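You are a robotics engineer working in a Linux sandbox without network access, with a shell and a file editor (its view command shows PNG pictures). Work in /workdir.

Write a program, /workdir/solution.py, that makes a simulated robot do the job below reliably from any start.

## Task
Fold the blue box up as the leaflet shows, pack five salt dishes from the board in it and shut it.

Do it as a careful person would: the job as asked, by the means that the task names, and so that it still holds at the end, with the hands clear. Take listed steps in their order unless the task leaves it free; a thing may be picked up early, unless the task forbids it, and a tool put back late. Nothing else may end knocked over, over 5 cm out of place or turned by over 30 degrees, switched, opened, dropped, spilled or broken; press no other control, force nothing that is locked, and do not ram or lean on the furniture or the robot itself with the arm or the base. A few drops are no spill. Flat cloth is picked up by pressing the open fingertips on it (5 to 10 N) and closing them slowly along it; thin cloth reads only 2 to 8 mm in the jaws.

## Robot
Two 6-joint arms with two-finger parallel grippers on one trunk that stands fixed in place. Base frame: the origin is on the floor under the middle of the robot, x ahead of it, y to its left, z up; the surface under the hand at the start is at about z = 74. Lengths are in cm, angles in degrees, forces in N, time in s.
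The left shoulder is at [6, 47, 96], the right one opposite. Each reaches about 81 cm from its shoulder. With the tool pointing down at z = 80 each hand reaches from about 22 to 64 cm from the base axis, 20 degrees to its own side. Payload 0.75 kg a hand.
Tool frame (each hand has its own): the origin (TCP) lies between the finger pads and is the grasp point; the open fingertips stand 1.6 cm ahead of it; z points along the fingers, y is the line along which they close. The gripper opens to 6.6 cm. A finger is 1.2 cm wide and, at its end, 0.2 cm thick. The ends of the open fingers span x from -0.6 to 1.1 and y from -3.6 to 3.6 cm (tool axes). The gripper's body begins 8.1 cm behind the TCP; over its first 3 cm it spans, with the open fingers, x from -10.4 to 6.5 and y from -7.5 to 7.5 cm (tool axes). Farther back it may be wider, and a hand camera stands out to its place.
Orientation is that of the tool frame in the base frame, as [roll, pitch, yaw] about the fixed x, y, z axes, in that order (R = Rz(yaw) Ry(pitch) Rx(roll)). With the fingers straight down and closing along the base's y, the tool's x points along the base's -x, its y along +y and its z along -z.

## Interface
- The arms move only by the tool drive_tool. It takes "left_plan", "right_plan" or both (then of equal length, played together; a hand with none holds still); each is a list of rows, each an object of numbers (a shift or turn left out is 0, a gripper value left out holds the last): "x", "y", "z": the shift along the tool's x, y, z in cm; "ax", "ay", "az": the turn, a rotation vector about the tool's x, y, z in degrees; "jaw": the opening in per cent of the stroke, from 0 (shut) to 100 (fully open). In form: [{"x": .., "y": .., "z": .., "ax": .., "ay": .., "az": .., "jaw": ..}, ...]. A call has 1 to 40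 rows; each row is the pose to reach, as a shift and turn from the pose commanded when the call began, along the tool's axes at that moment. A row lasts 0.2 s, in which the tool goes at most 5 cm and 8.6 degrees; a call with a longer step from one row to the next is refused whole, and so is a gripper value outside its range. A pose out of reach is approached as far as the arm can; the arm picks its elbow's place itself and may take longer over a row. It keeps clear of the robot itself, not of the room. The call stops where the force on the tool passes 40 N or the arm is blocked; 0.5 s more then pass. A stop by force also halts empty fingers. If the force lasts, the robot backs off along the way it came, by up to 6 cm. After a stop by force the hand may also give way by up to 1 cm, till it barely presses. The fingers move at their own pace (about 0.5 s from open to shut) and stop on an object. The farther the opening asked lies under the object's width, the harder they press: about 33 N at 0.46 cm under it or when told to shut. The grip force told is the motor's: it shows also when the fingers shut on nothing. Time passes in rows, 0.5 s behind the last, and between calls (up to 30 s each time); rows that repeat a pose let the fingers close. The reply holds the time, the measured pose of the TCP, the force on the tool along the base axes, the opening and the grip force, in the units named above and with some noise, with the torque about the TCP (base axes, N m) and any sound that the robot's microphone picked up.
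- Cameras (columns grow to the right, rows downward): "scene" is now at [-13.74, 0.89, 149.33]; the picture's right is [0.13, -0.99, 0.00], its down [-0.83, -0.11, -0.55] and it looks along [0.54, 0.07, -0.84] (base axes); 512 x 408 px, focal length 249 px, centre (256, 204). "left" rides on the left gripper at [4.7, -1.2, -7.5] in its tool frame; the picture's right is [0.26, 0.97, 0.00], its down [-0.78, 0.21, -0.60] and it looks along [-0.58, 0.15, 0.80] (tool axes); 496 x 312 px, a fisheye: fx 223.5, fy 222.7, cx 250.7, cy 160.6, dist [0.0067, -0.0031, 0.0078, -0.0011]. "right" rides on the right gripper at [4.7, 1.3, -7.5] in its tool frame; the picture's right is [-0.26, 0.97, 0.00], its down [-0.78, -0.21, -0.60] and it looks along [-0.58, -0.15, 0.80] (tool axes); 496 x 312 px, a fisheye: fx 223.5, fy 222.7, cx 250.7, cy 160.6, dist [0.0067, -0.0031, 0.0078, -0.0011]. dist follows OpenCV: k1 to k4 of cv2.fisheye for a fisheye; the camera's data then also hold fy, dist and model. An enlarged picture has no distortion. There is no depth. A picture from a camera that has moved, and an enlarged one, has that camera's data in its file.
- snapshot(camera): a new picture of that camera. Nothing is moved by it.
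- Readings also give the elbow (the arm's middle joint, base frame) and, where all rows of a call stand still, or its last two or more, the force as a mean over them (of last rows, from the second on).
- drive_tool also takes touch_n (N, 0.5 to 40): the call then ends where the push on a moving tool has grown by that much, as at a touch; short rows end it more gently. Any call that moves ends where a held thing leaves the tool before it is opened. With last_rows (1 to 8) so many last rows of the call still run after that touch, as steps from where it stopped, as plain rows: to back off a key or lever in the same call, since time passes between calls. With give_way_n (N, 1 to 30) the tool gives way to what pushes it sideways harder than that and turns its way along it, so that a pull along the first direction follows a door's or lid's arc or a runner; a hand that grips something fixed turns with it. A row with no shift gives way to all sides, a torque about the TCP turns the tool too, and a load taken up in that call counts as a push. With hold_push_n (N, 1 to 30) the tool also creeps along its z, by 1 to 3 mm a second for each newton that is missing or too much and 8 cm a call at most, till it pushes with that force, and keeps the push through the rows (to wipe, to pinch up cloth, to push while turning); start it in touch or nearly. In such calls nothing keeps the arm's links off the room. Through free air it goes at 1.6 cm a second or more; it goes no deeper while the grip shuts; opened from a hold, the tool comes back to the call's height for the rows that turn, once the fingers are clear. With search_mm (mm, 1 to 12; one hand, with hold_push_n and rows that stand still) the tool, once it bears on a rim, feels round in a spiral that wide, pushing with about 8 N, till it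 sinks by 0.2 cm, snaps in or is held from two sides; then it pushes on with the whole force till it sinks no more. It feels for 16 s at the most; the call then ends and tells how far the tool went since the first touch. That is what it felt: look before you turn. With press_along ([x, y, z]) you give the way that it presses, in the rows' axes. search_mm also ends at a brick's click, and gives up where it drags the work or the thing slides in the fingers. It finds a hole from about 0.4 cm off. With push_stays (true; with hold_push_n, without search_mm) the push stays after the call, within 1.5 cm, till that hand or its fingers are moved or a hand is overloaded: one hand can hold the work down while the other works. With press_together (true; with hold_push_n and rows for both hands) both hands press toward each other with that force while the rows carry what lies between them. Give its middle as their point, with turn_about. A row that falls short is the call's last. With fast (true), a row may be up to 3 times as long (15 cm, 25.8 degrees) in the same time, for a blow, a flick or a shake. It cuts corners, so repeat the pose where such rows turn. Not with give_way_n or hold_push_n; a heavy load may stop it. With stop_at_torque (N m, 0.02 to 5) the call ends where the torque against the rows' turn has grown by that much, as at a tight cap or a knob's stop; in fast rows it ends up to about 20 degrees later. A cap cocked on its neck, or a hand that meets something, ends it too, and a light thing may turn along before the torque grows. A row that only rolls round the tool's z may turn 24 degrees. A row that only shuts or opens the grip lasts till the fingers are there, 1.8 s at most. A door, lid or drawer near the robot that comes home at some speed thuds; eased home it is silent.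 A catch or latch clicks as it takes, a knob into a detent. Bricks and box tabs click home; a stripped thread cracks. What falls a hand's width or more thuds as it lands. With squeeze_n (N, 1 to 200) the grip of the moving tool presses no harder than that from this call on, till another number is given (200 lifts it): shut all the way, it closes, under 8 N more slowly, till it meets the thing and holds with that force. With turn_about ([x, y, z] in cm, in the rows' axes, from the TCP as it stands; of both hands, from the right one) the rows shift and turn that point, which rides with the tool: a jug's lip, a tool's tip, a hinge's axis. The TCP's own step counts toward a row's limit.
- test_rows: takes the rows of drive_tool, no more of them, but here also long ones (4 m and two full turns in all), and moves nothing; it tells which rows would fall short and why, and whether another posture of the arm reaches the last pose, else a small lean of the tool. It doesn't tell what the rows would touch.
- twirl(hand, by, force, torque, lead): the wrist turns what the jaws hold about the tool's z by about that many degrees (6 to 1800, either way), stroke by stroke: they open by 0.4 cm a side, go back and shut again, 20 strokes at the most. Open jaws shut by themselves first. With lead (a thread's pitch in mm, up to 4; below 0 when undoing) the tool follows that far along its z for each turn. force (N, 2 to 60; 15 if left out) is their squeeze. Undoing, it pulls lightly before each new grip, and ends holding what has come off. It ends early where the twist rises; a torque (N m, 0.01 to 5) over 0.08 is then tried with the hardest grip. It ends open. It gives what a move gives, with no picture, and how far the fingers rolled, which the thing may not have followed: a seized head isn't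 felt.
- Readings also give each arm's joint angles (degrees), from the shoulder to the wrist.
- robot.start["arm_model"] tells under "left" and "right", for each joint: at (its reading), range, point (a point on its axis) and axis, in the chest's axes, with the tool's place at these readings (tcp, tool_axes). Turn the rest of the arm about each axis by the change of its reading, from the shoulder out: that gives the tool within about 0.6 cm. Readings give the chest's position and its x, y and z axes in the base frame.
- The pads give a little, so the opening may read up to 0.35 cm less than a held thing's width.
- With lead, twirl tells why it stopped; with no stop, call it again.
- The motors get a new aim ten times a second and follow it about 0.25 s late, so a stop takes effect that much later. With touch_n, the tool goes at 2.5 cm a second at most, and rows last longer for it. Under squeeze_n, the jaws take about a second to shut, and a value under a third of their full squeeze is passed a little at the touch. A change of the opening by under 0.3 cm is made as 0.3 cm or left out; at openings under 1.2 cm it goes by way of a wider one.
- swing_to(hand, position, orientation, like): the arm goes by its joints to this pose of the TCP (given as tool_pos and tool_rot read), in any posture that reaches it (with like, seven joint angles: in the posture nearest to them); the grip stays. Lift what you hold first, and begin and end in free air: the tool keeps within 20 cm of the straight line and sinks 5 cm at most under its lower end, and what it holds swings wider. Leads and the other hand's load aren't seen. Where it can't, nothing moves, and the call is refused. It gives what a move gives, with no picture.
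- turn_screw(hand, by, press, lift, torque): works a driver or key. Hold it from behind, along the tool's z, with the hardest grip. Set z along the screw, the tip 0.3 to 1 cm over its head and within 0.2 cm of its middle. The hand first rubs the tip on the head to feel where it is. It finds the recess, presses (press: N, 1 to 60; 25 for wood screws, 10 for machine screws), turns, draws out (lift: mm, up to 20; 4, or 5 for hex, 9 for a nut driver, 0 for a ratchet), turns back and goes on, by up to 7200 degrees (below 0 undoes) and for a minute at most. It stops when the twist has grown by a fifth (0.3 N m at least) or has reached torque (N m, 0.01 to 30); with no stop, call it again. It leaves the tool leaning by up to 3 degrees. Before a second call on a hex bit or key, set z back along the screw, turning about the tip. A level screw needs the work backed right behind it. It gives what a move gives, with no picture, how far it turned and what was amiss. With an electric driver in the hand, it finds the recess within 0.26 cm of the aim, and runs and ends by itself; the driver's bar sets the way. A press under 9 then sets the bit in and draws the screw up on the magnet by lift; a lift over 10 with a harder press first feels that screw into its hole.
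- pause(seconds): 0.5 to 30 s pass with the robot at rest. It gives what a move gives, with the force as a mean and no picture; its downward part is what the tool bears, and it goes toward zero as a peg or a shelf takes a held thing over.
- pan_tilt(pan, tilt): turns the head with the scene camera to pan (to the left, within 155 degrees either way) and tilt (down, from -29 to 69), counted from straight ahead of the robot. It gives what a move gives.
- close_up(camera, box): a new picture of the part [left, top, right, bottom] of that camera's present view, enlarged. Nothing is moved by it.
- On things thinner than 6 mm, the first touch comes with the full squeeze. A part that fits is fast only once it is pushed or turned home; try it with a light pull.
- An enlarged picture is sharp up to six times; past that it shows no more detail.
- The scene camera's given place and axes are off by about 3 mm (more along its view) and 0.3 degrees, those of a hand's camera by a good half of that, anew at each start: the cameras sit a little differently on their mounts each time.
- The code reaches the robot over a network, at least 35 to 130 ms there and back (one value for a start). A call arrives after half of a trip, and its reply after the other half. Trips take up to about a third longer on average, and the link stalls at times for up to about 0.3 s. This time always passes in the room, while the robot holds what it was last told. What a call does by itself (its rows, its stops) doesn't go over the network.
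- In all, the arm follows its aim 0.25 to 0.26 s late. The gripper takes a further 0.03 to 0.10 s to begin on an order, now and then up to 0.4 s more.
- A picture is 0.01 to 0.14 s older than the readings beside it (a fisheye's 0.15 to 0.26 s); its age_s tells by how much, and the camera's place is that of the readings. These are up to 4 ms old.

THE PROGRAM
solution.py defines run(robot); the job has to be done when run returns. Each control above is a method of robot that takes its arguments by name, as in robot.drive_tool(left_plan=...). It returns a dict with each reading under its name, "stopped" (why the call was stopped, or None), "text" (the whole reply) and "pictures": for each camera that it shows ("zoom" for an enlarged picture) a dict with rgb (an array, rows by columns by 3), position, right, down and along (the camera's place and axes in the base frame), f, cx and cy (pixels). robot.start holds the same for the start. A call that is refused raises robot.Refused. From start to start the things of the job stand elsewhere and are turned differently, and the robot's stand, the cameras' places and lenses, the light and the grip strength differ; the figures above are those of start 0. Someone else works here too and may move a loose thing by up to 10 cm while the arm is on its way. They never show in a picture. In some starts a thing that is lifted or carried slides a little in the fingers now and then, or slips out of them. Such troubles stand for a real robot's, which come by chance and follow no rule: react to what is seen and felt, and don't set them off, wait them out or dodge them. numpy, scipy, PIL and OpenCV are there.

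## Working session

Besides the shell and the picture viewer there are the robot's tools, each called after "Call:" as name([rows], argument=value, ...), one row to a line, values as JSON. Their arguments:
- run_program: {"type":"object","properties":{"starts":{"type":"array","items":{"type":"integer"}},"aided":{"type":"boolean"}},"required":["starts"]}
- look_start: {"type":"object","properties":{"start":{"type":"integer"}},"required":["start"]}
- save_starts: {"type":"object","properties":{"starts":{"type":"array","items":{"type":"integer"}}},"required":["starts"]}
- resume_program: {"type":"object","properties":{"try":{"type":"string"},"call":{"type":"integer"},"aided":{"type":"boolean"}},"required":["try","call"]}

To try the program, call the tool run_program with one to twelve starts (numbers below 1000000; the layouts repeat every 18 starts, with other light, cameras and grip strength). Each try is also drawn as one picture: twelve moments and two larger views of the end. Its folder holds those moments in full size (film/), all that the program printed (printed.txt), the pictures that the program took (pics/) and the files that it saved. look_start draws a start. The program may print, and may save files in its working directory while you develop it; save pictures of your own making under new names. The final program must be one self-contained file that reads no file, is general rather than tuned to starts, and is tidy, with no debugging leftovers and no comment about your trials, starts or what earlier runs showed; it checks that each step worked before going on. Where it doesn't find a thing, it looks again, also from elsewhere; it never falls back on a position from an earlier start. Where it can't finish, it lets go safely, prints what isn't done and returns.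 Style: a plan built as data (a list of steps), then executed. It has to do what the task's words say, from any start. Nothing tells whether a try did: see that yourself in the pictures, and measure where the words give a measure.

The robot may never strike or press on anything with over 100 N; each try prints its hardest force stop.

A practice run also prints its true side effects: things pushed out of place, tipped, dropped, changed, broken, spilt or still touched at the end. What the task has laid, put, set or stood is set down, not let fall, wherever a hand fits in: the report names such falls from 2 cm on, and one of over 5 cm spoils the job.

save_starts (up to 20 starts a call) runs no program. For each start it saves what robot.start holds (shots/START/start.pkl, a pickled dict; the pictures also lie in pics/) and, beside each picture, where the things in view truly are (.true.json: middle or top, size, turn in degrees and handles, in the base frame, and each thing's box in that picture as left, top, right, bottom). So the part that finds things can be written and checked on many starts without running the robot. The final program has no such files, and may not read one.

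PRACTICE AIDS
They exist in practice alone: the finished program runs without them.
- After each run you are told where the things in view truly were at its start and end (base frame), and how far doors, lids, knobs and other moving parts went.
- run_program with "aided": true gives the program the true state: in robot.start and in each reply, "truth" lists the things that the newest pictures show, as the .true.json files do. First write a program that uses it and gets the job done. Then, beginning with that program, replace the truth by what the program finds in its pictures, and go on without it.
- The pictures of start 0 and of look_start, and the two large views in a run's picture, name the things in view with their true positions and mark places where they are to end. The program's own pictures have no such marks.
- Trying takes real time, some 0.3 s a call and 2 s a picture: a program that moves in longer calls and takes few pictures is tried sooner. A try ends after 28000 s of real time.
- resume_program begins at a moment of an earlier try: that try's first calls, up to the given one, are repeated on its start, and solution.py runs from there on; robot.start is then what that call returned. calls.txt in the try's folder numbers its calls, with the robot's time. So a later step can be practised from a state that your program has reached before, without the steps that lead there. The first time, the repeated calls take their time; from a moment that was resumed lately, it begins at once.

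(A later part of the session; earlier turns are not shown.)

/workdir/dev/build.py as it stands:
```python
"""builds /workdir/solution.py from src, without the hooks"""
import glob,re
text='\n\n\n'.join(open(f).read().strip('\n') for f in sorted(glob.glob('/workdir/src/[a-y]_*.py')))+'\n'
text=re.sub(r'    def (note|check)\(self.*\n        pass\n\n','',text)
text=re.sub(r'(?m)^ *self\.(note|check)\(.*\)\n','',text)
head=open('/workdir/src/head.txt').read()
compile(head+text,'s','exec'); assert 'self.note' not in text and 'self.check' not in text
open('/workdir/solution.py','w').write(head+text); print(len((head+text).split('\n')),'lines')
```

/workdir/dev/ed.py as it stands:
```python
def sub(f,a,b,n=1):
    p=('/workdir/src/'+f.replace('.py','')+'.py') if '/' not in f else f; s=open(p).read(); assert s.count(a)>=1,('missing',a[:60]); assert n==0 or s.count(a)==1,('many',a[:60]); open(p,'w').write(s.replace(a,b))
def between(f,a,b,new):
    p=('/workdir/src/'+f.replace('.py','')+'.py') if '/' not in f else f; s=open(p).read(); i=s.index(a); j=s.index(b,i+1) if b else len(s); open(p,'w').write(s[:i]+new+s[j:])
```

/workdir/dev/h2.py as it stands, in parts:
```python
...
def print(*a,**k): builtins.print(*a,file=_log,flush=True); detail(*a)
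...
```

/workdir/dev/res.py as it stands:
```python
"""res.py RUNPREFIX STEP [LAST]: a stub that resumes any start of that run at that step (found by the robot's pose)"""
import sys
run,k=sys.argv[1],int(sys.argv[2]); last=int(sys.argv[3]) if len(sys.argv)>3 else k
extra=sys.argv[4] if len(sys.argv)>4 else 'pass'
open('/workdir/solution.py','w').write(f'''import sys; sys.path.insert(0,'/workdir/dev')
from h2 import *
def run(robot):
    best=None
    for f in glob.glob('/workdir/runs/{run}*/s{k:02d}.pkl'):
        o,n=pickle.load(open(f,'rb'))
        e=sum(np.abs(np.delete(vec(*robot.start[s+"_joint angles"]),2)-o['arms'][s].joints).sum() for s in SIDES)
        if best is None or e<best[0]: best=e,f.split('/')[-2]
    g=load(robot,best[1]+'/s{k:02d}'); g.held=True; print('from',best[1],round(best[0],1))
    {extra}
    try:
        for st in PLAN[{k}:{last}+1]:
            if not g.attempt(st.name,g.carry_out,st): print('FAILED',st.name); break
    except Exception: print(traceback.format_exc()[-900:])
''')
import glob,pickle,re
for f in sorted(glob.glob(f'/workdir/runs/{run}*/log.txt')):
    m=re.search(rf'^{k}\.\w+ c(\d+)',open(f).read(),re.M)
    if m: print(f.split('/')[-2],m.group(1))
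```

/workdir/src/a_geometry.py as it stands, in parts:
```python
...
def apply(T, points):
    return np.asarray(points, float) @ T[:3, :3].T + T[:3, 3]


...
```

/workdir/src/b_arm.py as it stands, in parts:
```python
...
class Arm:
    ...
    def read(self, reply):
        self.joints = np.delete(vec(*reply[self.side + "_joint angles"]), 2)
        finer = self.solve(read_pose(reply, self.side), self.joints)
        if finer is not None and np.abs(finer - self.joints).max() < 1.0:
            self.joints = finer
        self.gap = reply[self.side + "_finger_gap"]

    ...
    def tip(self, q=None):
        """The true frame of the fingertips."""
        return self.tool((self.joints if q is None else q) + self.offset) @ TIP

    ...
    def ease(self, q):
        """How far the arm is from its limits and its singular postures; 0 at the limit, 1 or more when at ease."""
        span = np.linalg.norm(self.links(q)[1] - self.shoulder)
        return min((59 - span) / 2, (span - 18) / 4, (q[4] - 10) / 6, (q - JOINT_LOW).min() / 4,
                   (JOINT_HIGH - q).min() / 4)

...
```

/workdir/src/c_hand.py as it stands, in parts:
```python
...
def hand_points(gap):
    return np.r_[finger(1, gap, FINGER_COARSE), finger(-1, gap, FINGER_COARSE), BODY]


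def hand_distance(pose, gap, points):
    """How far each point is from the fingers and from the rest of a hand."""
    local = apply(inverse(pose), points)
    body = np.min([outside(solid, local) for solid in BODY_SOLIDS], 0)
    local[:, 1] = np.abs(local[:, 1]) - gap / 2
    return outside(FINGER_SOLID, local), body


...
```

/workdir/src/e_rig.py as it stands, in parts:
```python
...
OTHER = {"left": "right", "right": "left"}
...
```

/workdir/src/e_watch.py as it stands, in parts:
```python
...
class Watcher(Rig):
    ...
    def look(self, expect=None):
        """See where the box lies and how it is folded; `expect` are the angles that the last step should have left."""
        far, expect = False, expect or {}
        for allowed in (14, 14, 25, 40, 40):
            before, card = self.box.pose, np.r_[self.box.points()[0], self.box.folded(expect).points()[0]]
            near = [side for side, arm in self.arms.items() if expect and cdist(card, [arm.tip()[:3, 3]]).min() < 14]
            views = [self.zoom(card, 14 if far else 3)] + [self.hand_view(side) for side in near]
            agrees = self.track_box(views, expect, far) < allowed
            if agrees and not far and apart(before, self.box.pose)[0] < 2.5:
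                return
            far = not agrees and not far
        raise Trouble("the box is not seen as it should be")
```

View /workdir/v/a.png

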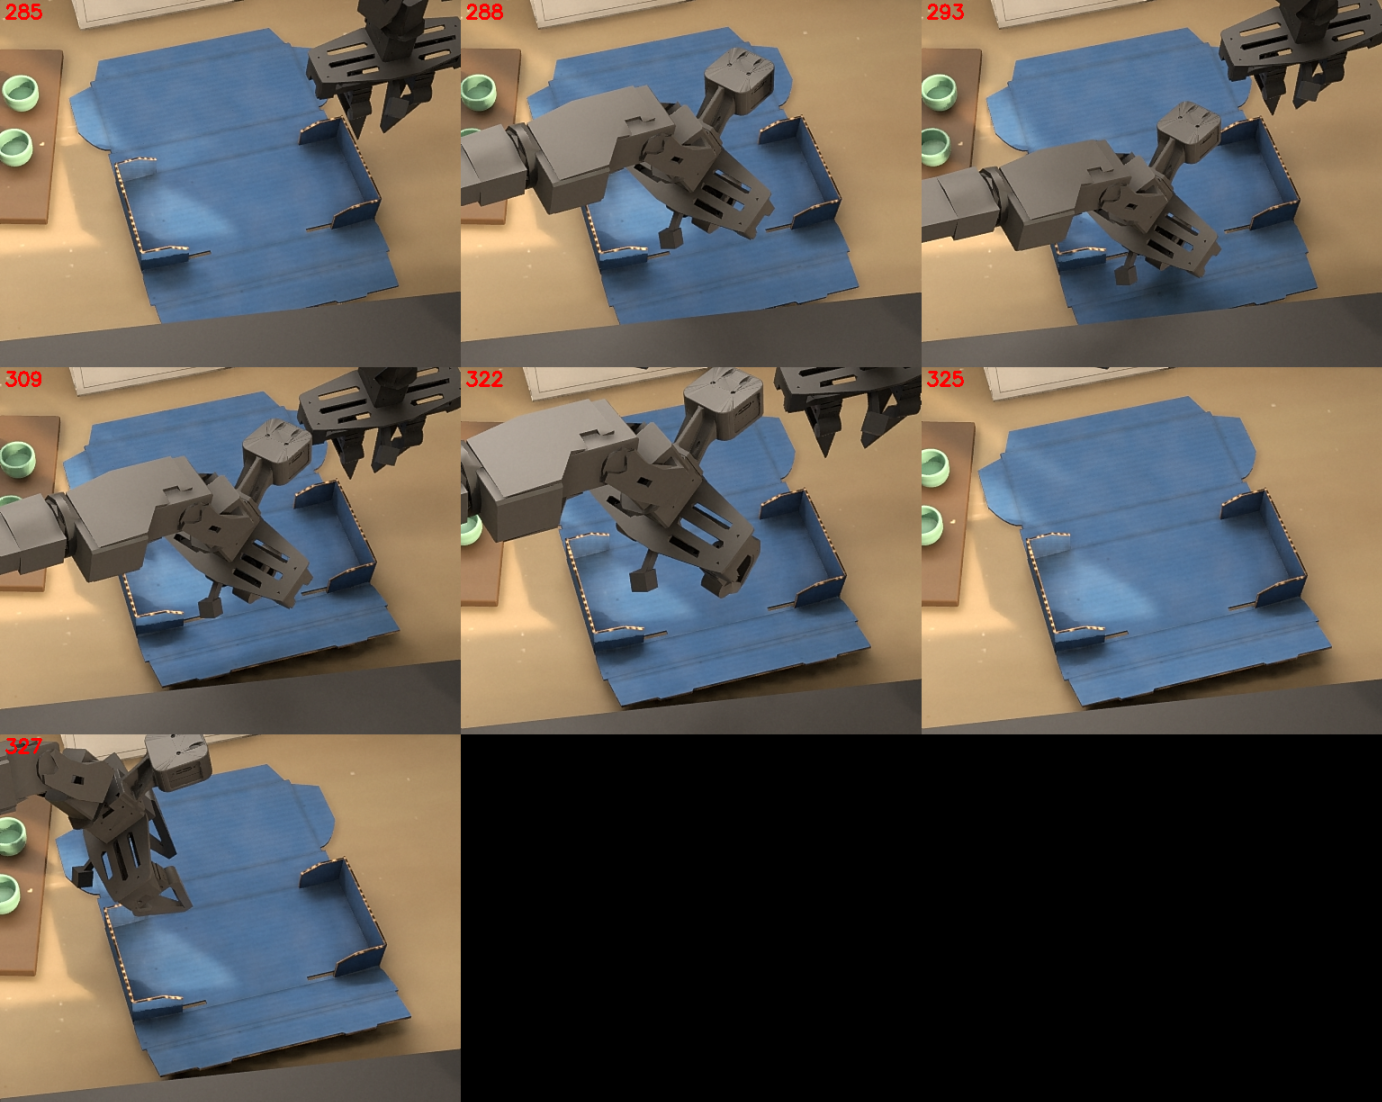

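```bash
cd /workdir && python3 - <<'E'
exec(open('/workdir/dev/ed.py').read())
sub('e_watch','(14, 14, 25, 40, 40)','(14, 14, 25, 40, 60)')
E
cat > dev/x2.py <<'E'
def spy(g):
    drive=g.drive
    def d(side,track,mode):
        a=g.arms[side]; o=g.arms[OTHER[side]]; n=drive(side,track,mode); r=g.robot.drove
        dist=np.min(hand_distance(a.tip(),a.gap,apply(o.tip(),hand_points(o.gap))))
        print(side,g.robot.n,(r['stopped'] or '')[:150],'F',r[side+'_contact_force'],'otherF',r[OTHER[side]+'_contact_force'],'q',a.joints.round(),'ease %.2f'%a.ease(a.joints),'dist %.1f'%dist,'tip',a.tip()[:3,3].round(1),o.tip()[:3,3].round(2))
        return n
    g.drive=d
E
python3 dev/res.py 128_start122 11 11 "exec(open('/workdir/dev/x2.py').read(),globals()); spy(g); g.held=False"; grep -n -A14 "def ease" src/b_arm.py
```

```text
128_start122 309
95:    def ease(self, q):
96-        """How far the arm is from its limits and its singular postures; 0 at the limit, 1 or more when at ease."""
97-        span = np.linalg.norm(self.links(q)[1] - self.shoulder)
98-        return min((59 - span) / 2, (span - 18) / 4, (q[4] - 10) / 6, (q - JOINT_LOW).min() / 4,
99-                   (JOINT_HIGH - q).min() / 4)
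100-
101-    def resign(self):
102-        """Take the present posture as the one that was asked for."""
103-        self.command, self.sense = self.tool(self.joints), np.zeros(6)
104-
105-    def give(self, q, force):
106-        """By how much the aims must lead for the fingertips to push with this force."""
107-        if not np.any(force):
108-            return np.zeros(6)
109-        slope = np.array([self.tip(q + d)[:3, 3] - self.tip(q - d)[:3, 3] for d in 0.5 * np.eye(6)])
```

Call:
resume_program(try="128_start122", call=309, aided=true)

```text
start 122: the program ran to its end; ended at 753 s after 33 calls; force stops 6, the hardest at 40 N; side effects: gift box is still touched; gift box back is still touched; picture: runs/129_start122/film.png
truly, at the start (base frame, cm): blue box middle [39.1, -23.1, 74.1], turned -97.0 degrees; salt dish middle [57.2, 10.1, 76.4], turned -97.0 degrees; blue box inside top [39.2, -23.1, 74.3], turned -97.0 degrees; salt dish middle [52.3, 3.0, 76.4], turned -97.0 degrees; salt dish middle [41.3, 12.0, 76.4], turned -97.0 degrees; salt dish middle [49.2, 11.0, 76.4], turned -97.0 degrees; salt dish middle [44.4, 4.0, 76.4], turned -97.0 degrees; board middle [48.8, 7.3, 74.6], turned -97.0 degrees; blue box front wall middle [31.0, -22.1, 74.1], turned to -0.0 degrees (shut 90.0, open 0.0); blue box wall top middle [28.7, -21.8, 74.1], turned to -0.0 degrees (shut 90.0, open 0.0); blue box inner wall middle [26.5, -21.5, 74.1], turned to 0.0 degrees (shut 90.0, open 0.0); blue box left front ear middle [32.8, -7.1, 74.1], turned to 0.0 degrees (shut 90.0, open 0.0); blue box left side middle [41.0, -8.1, 74.1], turned to 0.0 degrees (shut 90.0, open 0.0); blue box back wall middle [47.1, -24.1, 74.1], turned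 to -0.0 degrees (shut 90.0, open 0.0); blue box left back ear middle [49.0, -9.2, 74.1], turned to 0.0 degrees (shut 90.0, open 0.0); blue box right front ear middle [29.0, -37.0, 74.1], turned to 0.0 degrees (shut 90.0, open 0.0)
truly, at the end (base frame, cm): blue box middle [36.7, -16.6, 74.1], turned -82.0 degrees; salt dish middle [57.8, 13.7, 76.4], turned -98.0 degrees; blue box inside top [36.9, -16.6, 74.3], turned -82.0 degrees; salt dish middle [41.9, 16.0, 76.4], turned -98.0 degrees; salt dish middle [44.9, 7.9, 76.4], turned -98.0 degrees; blue box left back ear middle [41.1, -5.0, 76.1], turned to 86.7 degrees (shut 90.0, open 0.0); blue box left side middle [35.0, -3.6, 76.1], turned to 89.7 degrees (shut 90.0, open 0.0); blue box back wall middle [44.8, -15.5, 74.1], turned to 0.1 degrees (shut 90.0, open 0.0); blue box left front ear middle [29.4, -6.7, 76.1], turned to 88.2 degrees (shut 90.0, open 0.0); blue box front wall middle [29.1, -17.6, 75.4], turned to 41.2 degrees (shut 90.0, open 0.0); blue box lid middle [52.3, -14.5, 74.2], turned to 0.1 degrees (shut 90.0, open 0.0); blue box right front ear middle [32.3, -27.9, 76.0], turned to 88.5 degrees (shut 90.0, open 0.0); blue box left lid wing middle [50.7, -0.5, 74.2], turned to 0.2 degrees (shut 90.0, open 0.0); blue box wall top middle [27.4, -17.8, 77.0], turned to 1.0 degrees (shut 90.0, open 0.0); blue box inner wall middle [25.8, -18.1, 78.5], turned to 1.1 degrees (shut 90.0, open 0.0); blue box right side middle [38.4, -29.6, 76.1], turned to 92.3 degrees (shut 90.0, open 0.0)
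truly, parts that move: blue box front wall turns from 90 (shut) to 0 (open) degrees: -0 at the start, -0.1 to 82.6 on the way, 41.2 at the end; blue box wall top turns from 90 (shut) to 0 (open) degrees: -0 at the start, -0 to 4.5 on the way, 1 at the end; blue box inner wall turns from 90 (shut) to 0 (open) degrees: 0 at the start, -0.2 to 3.2 on the way, 1.1 at the end; blue box left front ear turns from 90 (shut) to 0 (open) degrees: 0 at the start, -74.9 to 149.2 on the way, 88.2 at the end; blue box left side turns from 90 (shut) to 0 (open) degrees: 0 at the start, 0 to 159.4 on the way, 89.7 at the end; blue box back wall turns from 90 (shut) to 0 (open) degrees: -0 at the start, -0.5 to 11.3 on the way, 0.1 at the end; blue box left back ear turns from 90 (shut) to 0 (open) degrees: 0 at the start, -74.9 to 147 on the way, 86.7 at the end; blue box right front ear turns from 90 (shut) to 0 (open) degrees: 0 at the start, -78.9 to 149.1 on the way, 88.5 at the end
```

```bash
cd /workdir; cp old/solution_126.py solution.py; cut -c1-330 runs/129_start122/log.txt | head -16; diff -r src old/src_126
```

```text
from 128_start122 0.6
11.raise_front c309
  NOTE 310 r2 l force
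left 310 stopped in row 2 (left hand): the force on the tool passed its limit at 40 N (the readings are from after the stop); the commanded pose is now the mea F [-3.3, 6.9, -1.1] otherF [-0.4, -0.8, -0.4] q [71. 61. 41. -1. 51. 24.] ease 0.19 dist 1.7 tip [ 28.8 -17.2  80.7] [ 40.42 -29.28  83.75]
right 311  F [0.1, 0.2, 4.6] otherF [10.4, -29.4, -1.7] q [ 29.  16. 112.  -6.  49.  31.] ease 5.13 dist 1.5 tip [ 40.1 -29.5  83. ] [ 28.61 -16.84  79.93]
  NOTE 312 r3 l force
left 312 stopped in row 3 (left hand): the force on the tool passed its limit at 40 N (the readings are from after the stop); the commanded pose is now the mea F [-7.4, 17.6, 3.3] otherF [-0.1, -0.9, 0.4] q [71. 59. 42. -1. 50. 24.] ease 0.29 dist 3.7 tip [ 28.6 -17.4  82. ] [ 40.06 -29.52  83.02]
right 313  F [6.7, 4.2, -7.1] otherF [-7.1, 17.3, 2.4] q [ 30.  15. 112.  -6.  48.  31.] ease 5.12 dist 2.4 tip [ 40.3 -29.3  83.6] [ 28.61 -17.4   82.02]
  NOTE 314 r8 l force
left 314 stopped in row 8 (left hand): the force on the tool passed its limit at 40 N (the readings are from after the stop); the commanded pose is now the mea F [-0.3, 6.4, -1.5] otherF [-0.7, -0.5, -0.3] q [70. 61. 41. -0. 51. 22.] ease 0.23 dist 1.6 tip [ 28.9 -16.8  80.5] [ 40.31 -29.31  83.61]
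right 315  F [-11.5, -5.8, 1.7] otherF [7.9, -20.1, 1.8] q [ 30.  16. 112.  -5.  49.  31.] ease 5.16 dist 1.7 tip [ 40.2 -29.3  83.2] [ 28.87 -16.93  80.62]
   trouble the left hand meets too much force
right 316  F [1.8, -0.1, -9.5] otherF [5.6, -15.4, 1.5] q [ 30.  10. 109.  -5.  58.  31.] ease 5.47 dist 1.5 tip [ 39.9 -29.2  88.6] [ 28.86 -16.91  80.57]
left 317  F [-1.2, 3.0, -9.3] otherF [3.3, 0.7, -8.8] q [70. 50. 49.  0. 52. 22.] ease 0.79 dist 3.8 tip [ 28.3 -15.5  87.1] [ 39.94 -29.2   88.66]
  [322] front=20 top=1 inner=0 ls=90
right 323  F [14.7, -0.4, -3.2] otherF [1.7, -5.9, -5.0] q [ -2.  -5. 122.   2.  63. -28.] ease 4.15 dist 18.2 tip [ 35.9 -48.   91.3] [ 28.35 -15.64  87.66]
diff -r src/e_watch.py old/src_126/e_watch.py
83c83
<         for allowed in (14, 14, 25, 40, 60):
---
>         for allowed in (14, 14, 25, 40, 40):
diff -r src/i_plan.py old/src_126/i_plan.py
51c51
<          {"front": (70, 100)}, locks=TRAY),
---
>          dict(front=(84, 100), inner=(70, 115)), locks=TRAY),
```

```bash
cd /workdir && python3 dev/build.py && diff solution.py old/solution_126.py; python3 -m py_compile solution.py && cp solution.py old/solution_130.py; grep -nE "open\(|pickle|truth|print\(|def note|def check|\.note\(|\.check\(" solution.py; wc -l solution.py
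```

```text
2241 lines
1111c1111
<         for allowed in (14, 14, 25, 40, 60):
---
>         for allowed in (14, 14, 25, 40, 40):
2152c2152
<          {"front": (70, 100)}, locks=TRAY),
---
>          dict(front=(84, 100), inner=(70, 115)), locks=TRAY),
2222:            print(f"Could not {name}: {trouble}.")
2230:            return print("Nothing is done.")
2236:        print("Not done: " + "; ".join(undone) if undone else "The box is folded, packed and shut.")
2240 solution.py
```

Call:
run_program(starts=[123,124,125,126,127,128,129,130,131,132,133,134])

```text
start 123: the program ran to its end; ended at 1338 s after 580 calls; force stops 1, the hardest at 40 N; side effects: none; picture: runs/130_start123/film.png
truly, at the start (base frame, cm): blue box middle [37.0, -18.2, 74.1], turned -105.0 degrees; salt dish middle [43.2, 15.5, 76.4], turned -74.0 degrees; blue box inside top [37.1, -18.3, 74.3], turned -105.0 degrees; salt dish middle [50.9, 17.8, 76.4], turned -74.0 degrees; salt dish middle [49.2, 9.4, 76.4], turned -74.0 degrees; salt dish middle [35.6, 13.3, 76.4], turned -74.0 degrees; salt dish middle [41.5, 7.1, 76.4], turned -74.0 degrees; blue box front wall middle [29.1, -16.2, 74.1], turned to -0.0 degrees (shut 90.0, open 0.0); blue box wall top middle [26.9, -15.6, 74.1], turned to -0.0 degrees (shut 90.0, open 0.0); blue box inner wall middle [24.7, -15.0, 74.1], turned to 0.0 degrees (shut 90.0, open 0.0); blue box left front ear middle [32.8, -1.5, 74.1], turned to 0.0 degrees (shut 90.0, open 0.0); blue box left side middle [40.8, -3.6, 74.1], turned to 0.0 degrees (shut 90.0, open 0.0); blue box back wall middle [44.8, -20.3, 74.1], turned to -0.0 degrees (shut 90.0, open 0.0); blue box left back ear middle [48.6, -5.7, 74.1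], turned to 0.0 degrees (shut 90.0, open 0.0); board middle [44.3, 11.9, 74.6], turned -74.0 degrees; blue box right front ear middle [25.2, -30.7, 74.1], turned to 0.0 degrees (shut 90.0, open 0.0)
truly, at the end (base frame, cm): blue box inside top [36.0, -15.2, 74.3], turned -178.0 degrees; orange t-shirt middle [56.4, 38.2, 77.2], its own corners (two of the hem, then the upper outer ends) [[55.9, 46.1, 74.1], [56.9, 38.9, 74.1], [46.6, 33.2, 74.1], [64.1, 43.7, 74.1]], the middle of its top edge [54.2, 29.8, 74.5], 21% lying open; blue box back wall middle [36.2, -21.2, 76.1], turned to 87.0 degrees (shut 90.0, open 0.0); blue box lid middle [36.0, -15.7, 77.7], turned to 96.1 degrees (shut 90.0, open 0.0); blue box right lid wing middle [23.3, -16.0, 76.3], turned to 89.5 degrees (shut 90.0, open 0.0); blue box right side middle [22.9, -15.5, 76.1], turned to 91.8 degrees (shut 90.0, open 0.0); blue box left side middle [49.1, -14.5, 76.1], turned to 91.0 degrees (shut 90.0, open 0.0); board middle [44.3, 11.9, 74.6], turned -74.0 degrees; blue box wall top middle [35.7, -9.1, 78.1], turned to 89.6 degrees (shut 90.0, open 0.0); blue box lid flap middle [35.8, -10.0, 75.9], turned to 83.2 degrees (shut 90.0, open 0.0); blue box inner wall middle [35.7, -9.5, 76.2], turned to 89.3 degrees (shut 90.0, open 0.0); blue box front wall middle [35.7, -8.8, 76.1], turned to 89.2 degrees (shut 90.0, open 0.0)
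truly, parts that move: blue box front wall turns from 90 (shut) to 0 (open) degrees: -0 at the start, -0.2 to 90.9 on the way, 89.2 at the end; blue box wall top turns from 90 (shut) to 0 (open) degrees: -0 at the start, -0 to 98.9 on the way, 89.6 at the end; blue box inner wall turns from 90 (shut) to 0 (open) degrees: 0 at the start, -0.2 to 110.5 on the way, 89.3 at the end; blue box left front ear turns from 90 (shut) to 0 (open) degrees: 0 at the start, -67.7 to 148.5 on the way, 89.5 at the end; blue box left side turns from 90 (shut) to 0 (open) degrees: 0 at the start, 0 to 157.1 on the way, 91 at the end; blue box back wall turns from 90 (shut) to 0 (open) degrees: -0 at the start, -1 to 90.6 on the way, 87 at the end; blue box left back ear turns from 90 (shut) to 0 (open) degrees: 0 at the start, -67.6 to 144.8 on the way, 89.3 at the end; blue box right front ear turns from 90 (shut) to 0 (open) degrees: 0 at the start, -78.9 to 140.4 on the way, 89.5 at the end
The box is folded, packed and shut.

start 124: the program ran to its end; ended at 1439 s after 639 calls; force stops 0; side effects: none; picture: runs/130_start124/film.png
truly, at the start (base frame, cm): blue box middle [32.9, -14.2, 74.1], turned -103.0 degrees; salt dish middle [33.7, 20.9, 76.4], turned -93.0 degrees; blue box inside top [33.1, -14.3, 74.3], turned -103.0 degrees; salt dish middle [41.7, 20.5, 76.4], turned -93.0 degrees; salt dish middle [45.3, 12.7, 76.4], turned -93.0 degrees; salt dish middle [37.3, 13.1, 76.4], turned -93.0 degrees; salt dish middle [49.7, 20.1, 76.4], turned -93.0 degrees; board middle [41.5, 16.7, 74.6], turned -93.0 degrees; blue box left side middle [36.3, 0.5, 74.1], turned to 0.0 degrees (shut 90.0, open 0.0); blue box back wall middle [40.9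, -16.0, 74.1], turned to -0.0 degrees (shut 90.0, open 0.0); blue box front wall middle [25.0, -12.4, 74.1], turned to -0.0 degrees (shut 90.0, open 0.0); blue box wall top middle [22.8, -11.9, 74.1], turned to -0.0 degrees (shut 90.0, open 0.0); blue box left back ear middle [44.1, -1.3, 74.1], turned to 0.0 degrees (shut 90.0, open 0.0); blue box left front ear middle [28.2, 2.3, 74.1], turned to 0.0 degrees (shut 90.0, open 0.0); blue box inner wall middle [20.6, -11.4, 74.1], turned to 0.0 degrees (shut 90.0, open 0.0); blue box lid middle [48.3, -17.7, 74.1], turned to -0.0 degrees (shut 90.0, open 0.0)
truly, at the end (base frame, cm): blue box middle [36.0, -14.1, 74.1], turned -177.0 degrees; blue box inside top [36.0, -14.3, 74.3], turned -177.0 degrees; orange t-shirt middle [56.4, 48.2, 77.2], its own corners (two of the hem, then the upper outer ends) [[55.9, 56.1, 74.1], [56.8, 48.9, 74.1], [46.6, 43.3, 74.1], [64.1, 53.7, 74.1]], the middle of its top edge [54.2, 39.8, 74.5], 21% lying open; blue box back wall middle [36.3, -20.4, 76.1], turned to 86.9 degrees (shut 90.0, open 0.0); board middle [41.5, 16.7, 74.6], turned -93.0 degrees; blue box lid middle [36.1, -14.8, 77.8], turned to 95.2 degrees (shut 90.0, open 0.0); blue box right lid wing middle [23.4, -15.2, 76.4], turned to 91.2 degrees (shut 90.0, open 0.0); blue box right side middle [22.9, -14.7, 76.1], turned to 91.3 degrees (shut 90.0, open 0.0); blue box left side middle [49.1, -13.6, 76.1], turned to 91.0 degrees (shut 90.0, open 0.0); blue box lid flap middle [35.8, -9.1, 76.1], turned to 84.1 degrees (shut 90.0, open 0.0); blue box wall top middle [35.8, -8.3, 78.1], turned to 80.6 degrees (shut 90.0, open 0.0); blue box inner wall middle [35.8, -8.7, 76.3], turned to 98.2 degrees (shut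 90.0, open 0.0); blue box front wall middle [35.7, -8.0, 76.1], turned to 89.3 degrees (shut 90.0, open 0.0)
truly, parts that move: blue box left side turns from 90 (shut) to 0 (open) degrees: 0 at the start, -0.1 to 160.4 on the way, 91 at the end; blue box back wall turns from 90 (shut) to 0 (open) degrees: -0 at the start, -0.4 to 90.6 on the way, 86.9 at the end; blue box front wall turns from 90 (shut) to 0 (open) degrees: -0 at the start, -0 to 90.8 on the way, 89.3 at the end; blue box wall top turns from 90 (shut) to 0 (open) degrees: -0 at the start, -0 to 98.6 on the way, 80.6 at the end; blue box left back ear turns from 90 (shut) to 0 (open) degrees: 0 at the start, -78.2 to 145.5 on the way, 89.3 at the end; blue box left front ear turns from 90 (shut) to 0 (open) degrees: 0 at the start, -78.3 to 147.5 on the way, 89.5 at the end; blue box inner wall turns from 90 (shut) to 0 (open) degrees: 0 at the start, -0.2 to 120.4 on the way, 98.2 at the end; blue box lid turns from 90 (shut) to 0 (open) degrees: -0 at the start, -0.2 to 95.2 on the way, 95.2 at the end
The box is folded, packed and shut.

start 125: the program ran to its end; ended at 1417 s after 639 calls; force stops 0; side effects: none; picture: runs/130_start125/film.png
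truly, at the start (base frame, cm): blue box middle [32.8, -13.0, 74.1], turned -105.0 degrees; salt dish middle [56.8, 19.6, 76.4], turned -73.0 degrees; blue box inside top [32.9, -13.1, 74.3], turned -105.0 degrees; salt dish middle [43.1, 23.4, 76.4], turned -73.0 degrees; salt dish middle [58.4, 28.1, 76.4], turned -73.0 degrees; salt dish middle [49.2, 17.3, 76.4], turned -73.0 degrees; salt dish middle [50.8, 25.8, 76.4], turned -73.0 degrees; blue box front wall middle [24.9, -10.8, 74.1], turned to -0.0 degrees (shut 90.0, open 0.0); blue box wall top middle [22.7, -10.2, 74.1], turned to -0.0 degrees (shut 90.0, open 0.0); blue box left front ear middle [28.9, 3.7, 74.1], turned to 0.0 degrees (shut 90.0, open 0.0); blue box inner wall middle [20.6, -9.6, 74.1], turned to -0.0 degrees (shut 90.0, open 0.0); blue box left side middle [36.8, 1.6, 74.1], turned to 0.0 degrees (shut 90.0, open 0.0); blue box back wall middle [40.6, -15.2, 74.1], turned to -0.0 degrees (shut 90.0, open 0.0); blue box left back ear middle [44.6, -0.6, 74.1], turned to 0.0 degrees (shut 90.0, open 0.0); board middle [51.9, 22.1, 74.6], turned -73.0 degrees; blue box right front ear middle [20.8, -25.3, 74.1], turned to 0.0 degrees (shut 90.0, open 0.0)
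truly, at the end (base frame, cm): blue box inside top [36.2, -14.6, 74.3], turned -177.0 degrees; orange t-shirt middle [61.4, 48.2, 77.2], its own corners (two of the hem, then the upper outer ends) [[60.9, 56.1, 74.1], [61.8, 48.9, 74.1], [51.6, 43.3, 74.1], [69.1, 53.7, 74.1]], the middle of its top edge [59.2, 39.8, 74.5], 21% lying open; blue box back wall middle [36.5, -20.7, 76.1], turned to 87.0 degrees (shut 90.0, open 0.0); board middle [51.9, 22.1, 74.6], turned -73.0 degrees; blue box lid middle [36.3, -15.1, 77.7], turned to 96.1 degrees (shut 90.0, open 0.0); blue box right lid wing middle [23.6, -15.5, 76.3], turned to 90.7 degrees (shut 90.0, open 0.0); blue box right side middle [23.2, -15.0, 76.1], turned to 91.8 degrees (shut 90.0, open 0.0); blue box left side middle [49.4, -13.8, 76.1], turned to 90.4 degrees (shut 90.0, open 0.0); blue box wall top middle [36.0, -8.6, 78.1], turned to 89.9 degrees (shut 90.0, open 0.0); blue box lid flap middle [36.0, -9.4, 75.9], turned to 83.2 degrees (shut 90.0, open 0.0); blue box inner wall middle [36.0, -9.0, 76.2], turned to 89.1 degrees (shut 90.0, open 0.0); blue box front wall middle [36.0, -8.2, 76.1], turned to 89.2 degrees (shut 90.0, open 0.0)
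truly, parts that move: blue box front wall turns from 90 (shut) to 0 (open) degrees: -0 at the start, -0.2 to 90.7 on the way, 89.2 at the end; blue box wall top turns from 90 (shut) to 0 (open) degrees: -0 at the start, -0.1 to 98.8 on the way, 89.9 at the end; blue box left front ear turns from 90 (shut) to 0 (open) degrees: 0 at the start, -77.7 to 147.4 on the way, 89.5 at the end; blue box inner wall turns from 90 (shut) to 0 (open) degrees: -0 at the start, -0 to 109.7 on the way, 89.1 at the end; blue box left side turns from 90 (shut) to 0 (open) degrees: 0 at the start, -0.1 to 160.2 on the way, 90.4 at the end; blue box back wall turns from 90 (shut) to 0 (open) degrees: -0 at the start, -0.4 to 90.6 on the way, 87 at the end; blue box left back ear turns from 90 (shut) to 0 (open) degrees: 0 at the start, -77.6 to 145.3 on the way, 89.3 at the end; blue box right front ear turns from 90 (shut) to 0 (open) degrees: 0 at the start, -78.9 to 150.3 on the way, 89.5 at the end
The box is folded, packed and shut.

start 126: the program ran to its end; ended at 1299 s after 585 calls; force stops 1, the hardest at 40 N; side effects: none; picture: runs/130_start126/film.png
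truly, at the start (base frame, cm): blue box middle [29.3, -13.0, 74.1], turned -102.0 degrees; salt dish middle [41.1, 11.5, 76.4], turned -103.0 degrees; blue box inside top [29.5, -13.1, 74.3], turned -102.0 degrees; salt dish middle [31.0, 21.6, 76.4], turned -103.0 degrees; salt dish middle [46.6, 18.1, 76.4], turned -103.0 degrees; salt dish middle [33.3, 13.3, 76.4], turned -103.0 degrees; salt dish middle [38.8, 19.8, 76.4], turned -103.0 degrees; blue box back wall middle [37.2, -14.7, 74.1], turned to -0.0 degrees (shut 90.0, open 0.0); blue box lid middle [44.7, -16.2, 74.1], turned to -0.0 degrees (shut 90.0, open 0.0); blue box left back ear middle [40.2, 0.1, 74.1], turned to 0.0 degrees (shut 90.0, open 0.0); blue box lid flap middle [51.7, -17.7, 74.1], turned to -0.0 degrees (shut 90.0, open 0.0); blue box left lid wing middle [47.8, -2.5, 74.1], turned to 0.0 degrees (shut 90.0, open 0.0); blue box left side middle [32.3, 1.8, 74.1], turned to 0.0 degrees (shut 90.0, open 0.0); blue box right back ear middle [34.1, -29.4, 74.1], turned to 0.0 degrees (shut 90.0, open 0.0); blue box right lid wing middle [42.1, -30.1, 74.1], turned to 0.0 degrees (shut 90.0, open 0.0); blue box front wall middle [21.3, -11.4, 74.1], turned to -0.0 degrees (shut 90.0, open 0.0)
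truly, at the end (base frame, cm): blue box inside top [35.3, -13.1, 74.3], turned -179.0 degrees; orange t-shirt middle [56.4, 43.2, 77.2], its own corners (two of the hem, then the upper outer ends) [[55.9, 51.1, 74.1], [56.8, 43.9, 74.1], [46.6, 38.3, 74.1], [64.1, 48.7, 74.1]], the middle of its top edge [54.2, 34.8, 74.5], 21% lying open; blue box back wall middle [35.5, -19.2, 76.1], turned to 86.9 degrees (shut 90.0, open 0.0); board middle [38.0, 16.1, 74.6], turned -103.0 degrees; blue box lid middle [35.3, -13.6, 77.9], turned to 94.8 degrees (shut 90.0, open 0.0); blue box right lid wing middle [22.6, -13.7, 76.4], turned to 90.3 degrees (shut 90.0, open 0.0); blue box right side middle [22.2, -13.3, 76.1], turned to 91.8 degrees (shut 90.0, open 0.0); blue box left side middle [48.4, -12.6, 76.1], turned to 91.0 degrees (shut 90.0, open 0.0); blue box lid flap middle [35.2, -7.9, 76.2], turned to 84.5 degrees (shut 90.0, open 0.0); blue box wall top middle [35.1, -7.1, 78.0], turned to 91.0 degrees (shut 90.0, open 0.0); blue box inner wall middle [35.2, -7.5, 76.1], turned to 87.9 degrees (shut 90.0, open 0.0); blue box front wall middle [35.1, -6.7, 76.1], turned to 89.2 degrees (shut 90.0, open 0.0)
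truly, parts that move: blue box back wall turns from 90 (shut) to 0 (open) degrees: -0 at the start, -0.1 to 90.6 on the way, 86.9 at the end; blue box lid turns from 90 (shut) to 0 (open) degrees: -0 at the start, -0.1 to 94.8 on the way, 94.8 at the end; blue box left back ear turns from 90 (shut) to 0 (open) degrees: 0 at the start, -62 to 144.6 on the way, 89.3 at the end; blue box lid flap turns from 90 (shut) to 0 (open) degrees: -0 at the start, -14.7 to 115.7 on the way, 84.5 at the end; blue box left lid wing turns from 90 (shut) to 0 (open) degrees: 0 at the start, -0.1 to 151.9 on the way, 89 at the end; blue box left side turns from 90 (shut) to 0 (open) degrees: 0 at the start, -0.1 to 155.3 on the way, 91 at the end; blue box right back ear turns from 90 (shut) to 0 (open) degrees: 0 at the start, -78.9 to 151.8 on the way, 89.4 at the end; blue box right lid wing turns from 90 (shut) to 0 (open) degrees: 0 at the start, 0 to 154.1 on the way, 90.3 at the end
The box is folded, packed and shut.

start 127: the program ran to its end; ended at 1283 s after 567 calls; force stops 0; side effects: none; picture: runs/130_start127/film.png
truly, at the start (base frame, cm): blue box middle [31.0, -17.6, 74.1], turned -81.0 degrees; salt dish middle [49.5, 17.0, 76.4], turned -90.0 degrees; blue box inside top [31.2, -17.6, 74.3], turned -81.0 degrees; salt dish middle [37.5, 9.4, 76.4], turned -90.0 degrees; salt dish middle [45.5, 9.4, 76.4], turned -90.0 degrees; salt dish middle [41.5, 17.0, 76.4], turned -90.0 degrees; salt dish middle [33.5, 17.0, 76.4], turned -90.0 degrees; blue box back wall middle [39.0, -16.3, 74.1], turned to -0.0 degrees (shut 90.0, open 0.0); blue box left side middle [28.7, -2.6, 74.1], turned to 0.0 degrees (shut 90.0, open 0.0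); blue box left back ear middle [36.7, -1.4, 74.1], turned to 0.0 degrees (shut 90.0, open 0.0); blue box front wall middle [23.0, -18.8, 74.1], turned to -0.0 degrees (shut 90.0, open 0.0); blue box lid middle [46.6, -15.2, 74.1], turned to -0.0 degrees (shut 90.0, open 0.0); blue box wall top middle [20.7, -19.2, 74.1], turned to -0.0 degrees (shut 90.0, open 0.0); blue box left front ear middle [20.6, -3.9, 74.1], turned to 0.0 degrees (shut 90.0, open 0.0); blue box left lid wing middle [44.7, -1.2, 74.1], turned to 0.0 degrees (shut 90.0, open 0.0); blue box inner wall middle [18.5, -19.5, 74.1], turned to 0.0 degrees (shut 90.0, open 0.0)
truly, at the end (base frame, cm): blue box inside top [35.1, -13.2, 74.3], turned -178.0 degrees; orange t-shirt middle [56.4, 43.2, 77.2], its own corners (two of the hem, then the upper outer ends) [[55.9, 51.1, 74.1], [56.9, 43.9, 74.1], [46.6, 38.2, 74.1], [64.1, 48.7, 74.1]], the middle of its top edge [54.2, 34.8, 74.5], 21% lying open; blue box back wall middle [35.3, -19.3, 76.1], turned to 87.0 degrees (shut 90.0, open 0.0); blue box lid middle [35.1, -13.7, 77.7], turned to 96.1 degrees (shut 90.0, open 0.0); board middle [41.5, 13.2, 74.6], turned -90.0 degrees; blue box right lid wing middle [22.4, -14.0, 76.3], turned to 90.8 degrees (shut 90.0, open 0.0); blue box right side middle [22.0, -13.5, 76.1], turned to 91.8 degrees (shut 90.0, open 0.0); blue box left side middle [48.2, -12.6, 76.1], turned to 91.8 degrees (shut 90.0, open 0.0); blue box lid flap middle [34.9, -8.0, 75.9], turned to 83.3 degrees (shut 90.0, open 0.0); blue box wall top middle [34.9, -7.2, 78.1], turned to 85.3 degrees (shut 90.0, open 0.0); blue box inner wall middle [34.9, -7.6, 76.2], turned to 93.6 degrees (shut 90.0, open 0.0); blue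 box front wall middle [34.9, -6.8, 76.1], turned to 89.2 degrees (shut 90.0, open 0.0)
truly, parts that move: blue box back wall turns from 90 (shut) to 0 (open) degrees: -0 at the start, -0.5 to 90.7 on the way, 87 at the end; blue box left side turns from 90 (shut) to 0 (open) degrees: 0 at the start, 0 to 160.3 on the way, 91.8 at the end; blue box left back ear turns from 90 (shut) to 0 (open) degrees: 0 at the start, -78.1 to 147.1 on the way, 89.4 at the end; blue box front wall turns from 90 (shut) to 0 (open) degrees: -0 at the start, -0.1 to 90.9 on the way, 89.2 at the end; blue box lid turns from 90 (shut) to 0 (open) degrees: -0 at the start, -0.4 to 96.1 on the way, 96.1 at the end; blue box wall top turns from 90 (shut) to 0 (open) degrees: -0 at the start, -0 to 99.1 on the way, 85.3 at the end; blue box left front ear turns from 90 (shut) to 0 (open) degrees: 0 at the start, -78.1 to 144.9 on the way, 85.5 at the end; blue box left lid wing turns from 90 (shut) to 0 (open) degrees: 0 at the start, 0 to 155.2 on the way, 91 at the end
The box is folded, packed and shut.

start 128: the program ran to its end; ended at 1359 s after 630 calls; force stops 2, the hardest at 40 N; side effects: none; picture: runs/130_start128/film.png
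truly, at the start (base frame, cm): blue box middle [36.0, -12.8, 74.1], turned -76.0 degrees; salt dish middle [43.6, 13.5, 76.4], turned -92.0 degrees; blue box inside top [36.2, -12.7, 74.3], turned -76.0 degrees; salt dish middle [39.9, 21.2, 76.4], turned -92.0 degrees; salt dish middle [47.9, 20.9, 76.4], turned -92.0 degrees; salt dish middle [55.9, 20.6, 76.4], turned -92.0 degrees; salt dish middle [51.6, 13.2, 76.4], turned -92.0 degrees; blue box left front ear middle [24.4, -0.2, 74.1], turned to 0.0 degrees (shut 90.0, open 0.0); blue box front wall middle [28.2, -14.8, 74.1], turned to -0.0 degrees (shut 90.0, open 0.0); blue box left side middle [32.4, 1.9, 74.1], turned to 0.0 degrees (shut 90.0, open 0.0); blue box wall top middle [25.9, -15.3, 74.1], turned to -0.0 degrees (shut 90.0, open 0.0); blue box inner wall middle [23.8, -15.9, 74.1], turned to 0.0 degrees (shut 90.0, open 0.0); board middle [47.8, 17.1, 74.6], turned -92.0 degrees; blue box left back ear middle [40.2, 3.8, 74.1], turned to 0.0 degrees (shut 90.0, open 0.0); blue box back wall middle [43.9, -10.8, 74.1], turned to -0.0 degrees (shut 90.0, open 0.0); blue box left lid wing middle [48.1, 4.8, 74.1], turned to 0.0 degrees (shut 90.0, open 0.0)
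truly, at the end (base frame, cm): blue box middle [35.6, -14.6, 74.1], turned -176.0 degrees; blue box inside top [35.6, -14.8, 74.3], turned -176.0 degrees; orange t-shirt middle [61.4, 48.2, 77.2], its own corners (two of the hem, then the upper outer ends) [[60.9, 56.1, 74.1], [61.9, 48.9, 74.1], [51.6, 43.2, 74.1], [69.1, 53.7, 74.1]], the middle of its top edge [59.2, 39.8, 74.5], 21% lying open; blue box back wall middle [36.0, -20.9, 76.1], turned to 86.8 degrees (shut 90.0, open 0.0); blue box lid middle [35.6, -15.3, 77.9], turned to 94.3 degrees (shut 90.0, open 0.0); blue box right lid wing middle [23.0, -15.9, 76.5], turned to 91.2 degrees (shut 90.0, open 0.0); board middle [47.8, 17.1, 74.6], turned -92.0 degrees; blue box right side middle [22.5, -15.5, 76.1], turned to 91.1 degrees (shut 90.0, open 0.0); blue box left side middle [48.7, -13.8, 76.1], turned to 90.8 degrees (shut 90.0, open 0.0); blue box lid flap middle [35.2, -9.6, 76.3], turned to 85.0 degrees (shut 90.0, open 0.0); blue box wall top middle [35.2, -8.8, 78.1], turned to 88.4 degrees (shut 90.0, open 0.0); blue box inner wall middle [35.2, -9.2, 76.2], turned to 90.6 degrees (shut 90.0, open 0.0); blue box front wall middle [35.2, -8.5, 76.1], turned to 89.2 degrees (shut 90.0, open 0.0)
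truly, parts that move: blue box left front ear turns from 90 (shut) to 0 (open) degrees: 0 at the start, -62.4 to 148.1 on the way, 89.5 at the end; blue box front wall turns from 90 (shut) to 0 (open) degrees: -0 at the start, -0.1 to 90.9 on the way, 89.2 at the end; blue box left side turns from 90 (shut) to 0 (open) degrees: 0 at the start, 0 to 155.4 on the way, 90.8 at the end; blue box wall top turns from 90 (shut) to 0 (open) degrees: -0 at the start, -0 to 98.9 on the way, 88.4 at the end; blue box inner wall turns from 90 (shut) to 0 (open) degrees: 0 at the start, -0.1 to 110.1 on the way, 90.6 at the end; blue box left back ear turns from 90 (shut) to 0 (open) degrees: 0 at the start, -62.4 to 147.2 on the way, 89.3 at the end; blue box back wall turns from 90 (shut) to 0 (open) degrees: -0 at the start, -0.7 to 90.6 on the way, 86.8 at the end; blue box left lid wing turns from 90 (shut) to 0 (open) degrees: 0 at the start, -5.5 to 151 on the way, 89.6 at the end
The box is folded, packed and shut.

start 129: the program ran to its end; ended at 1382 s after 627 calls; force stops 2, the hardest at 40 N; side effects: none; picture: runs/130_start129/film.png
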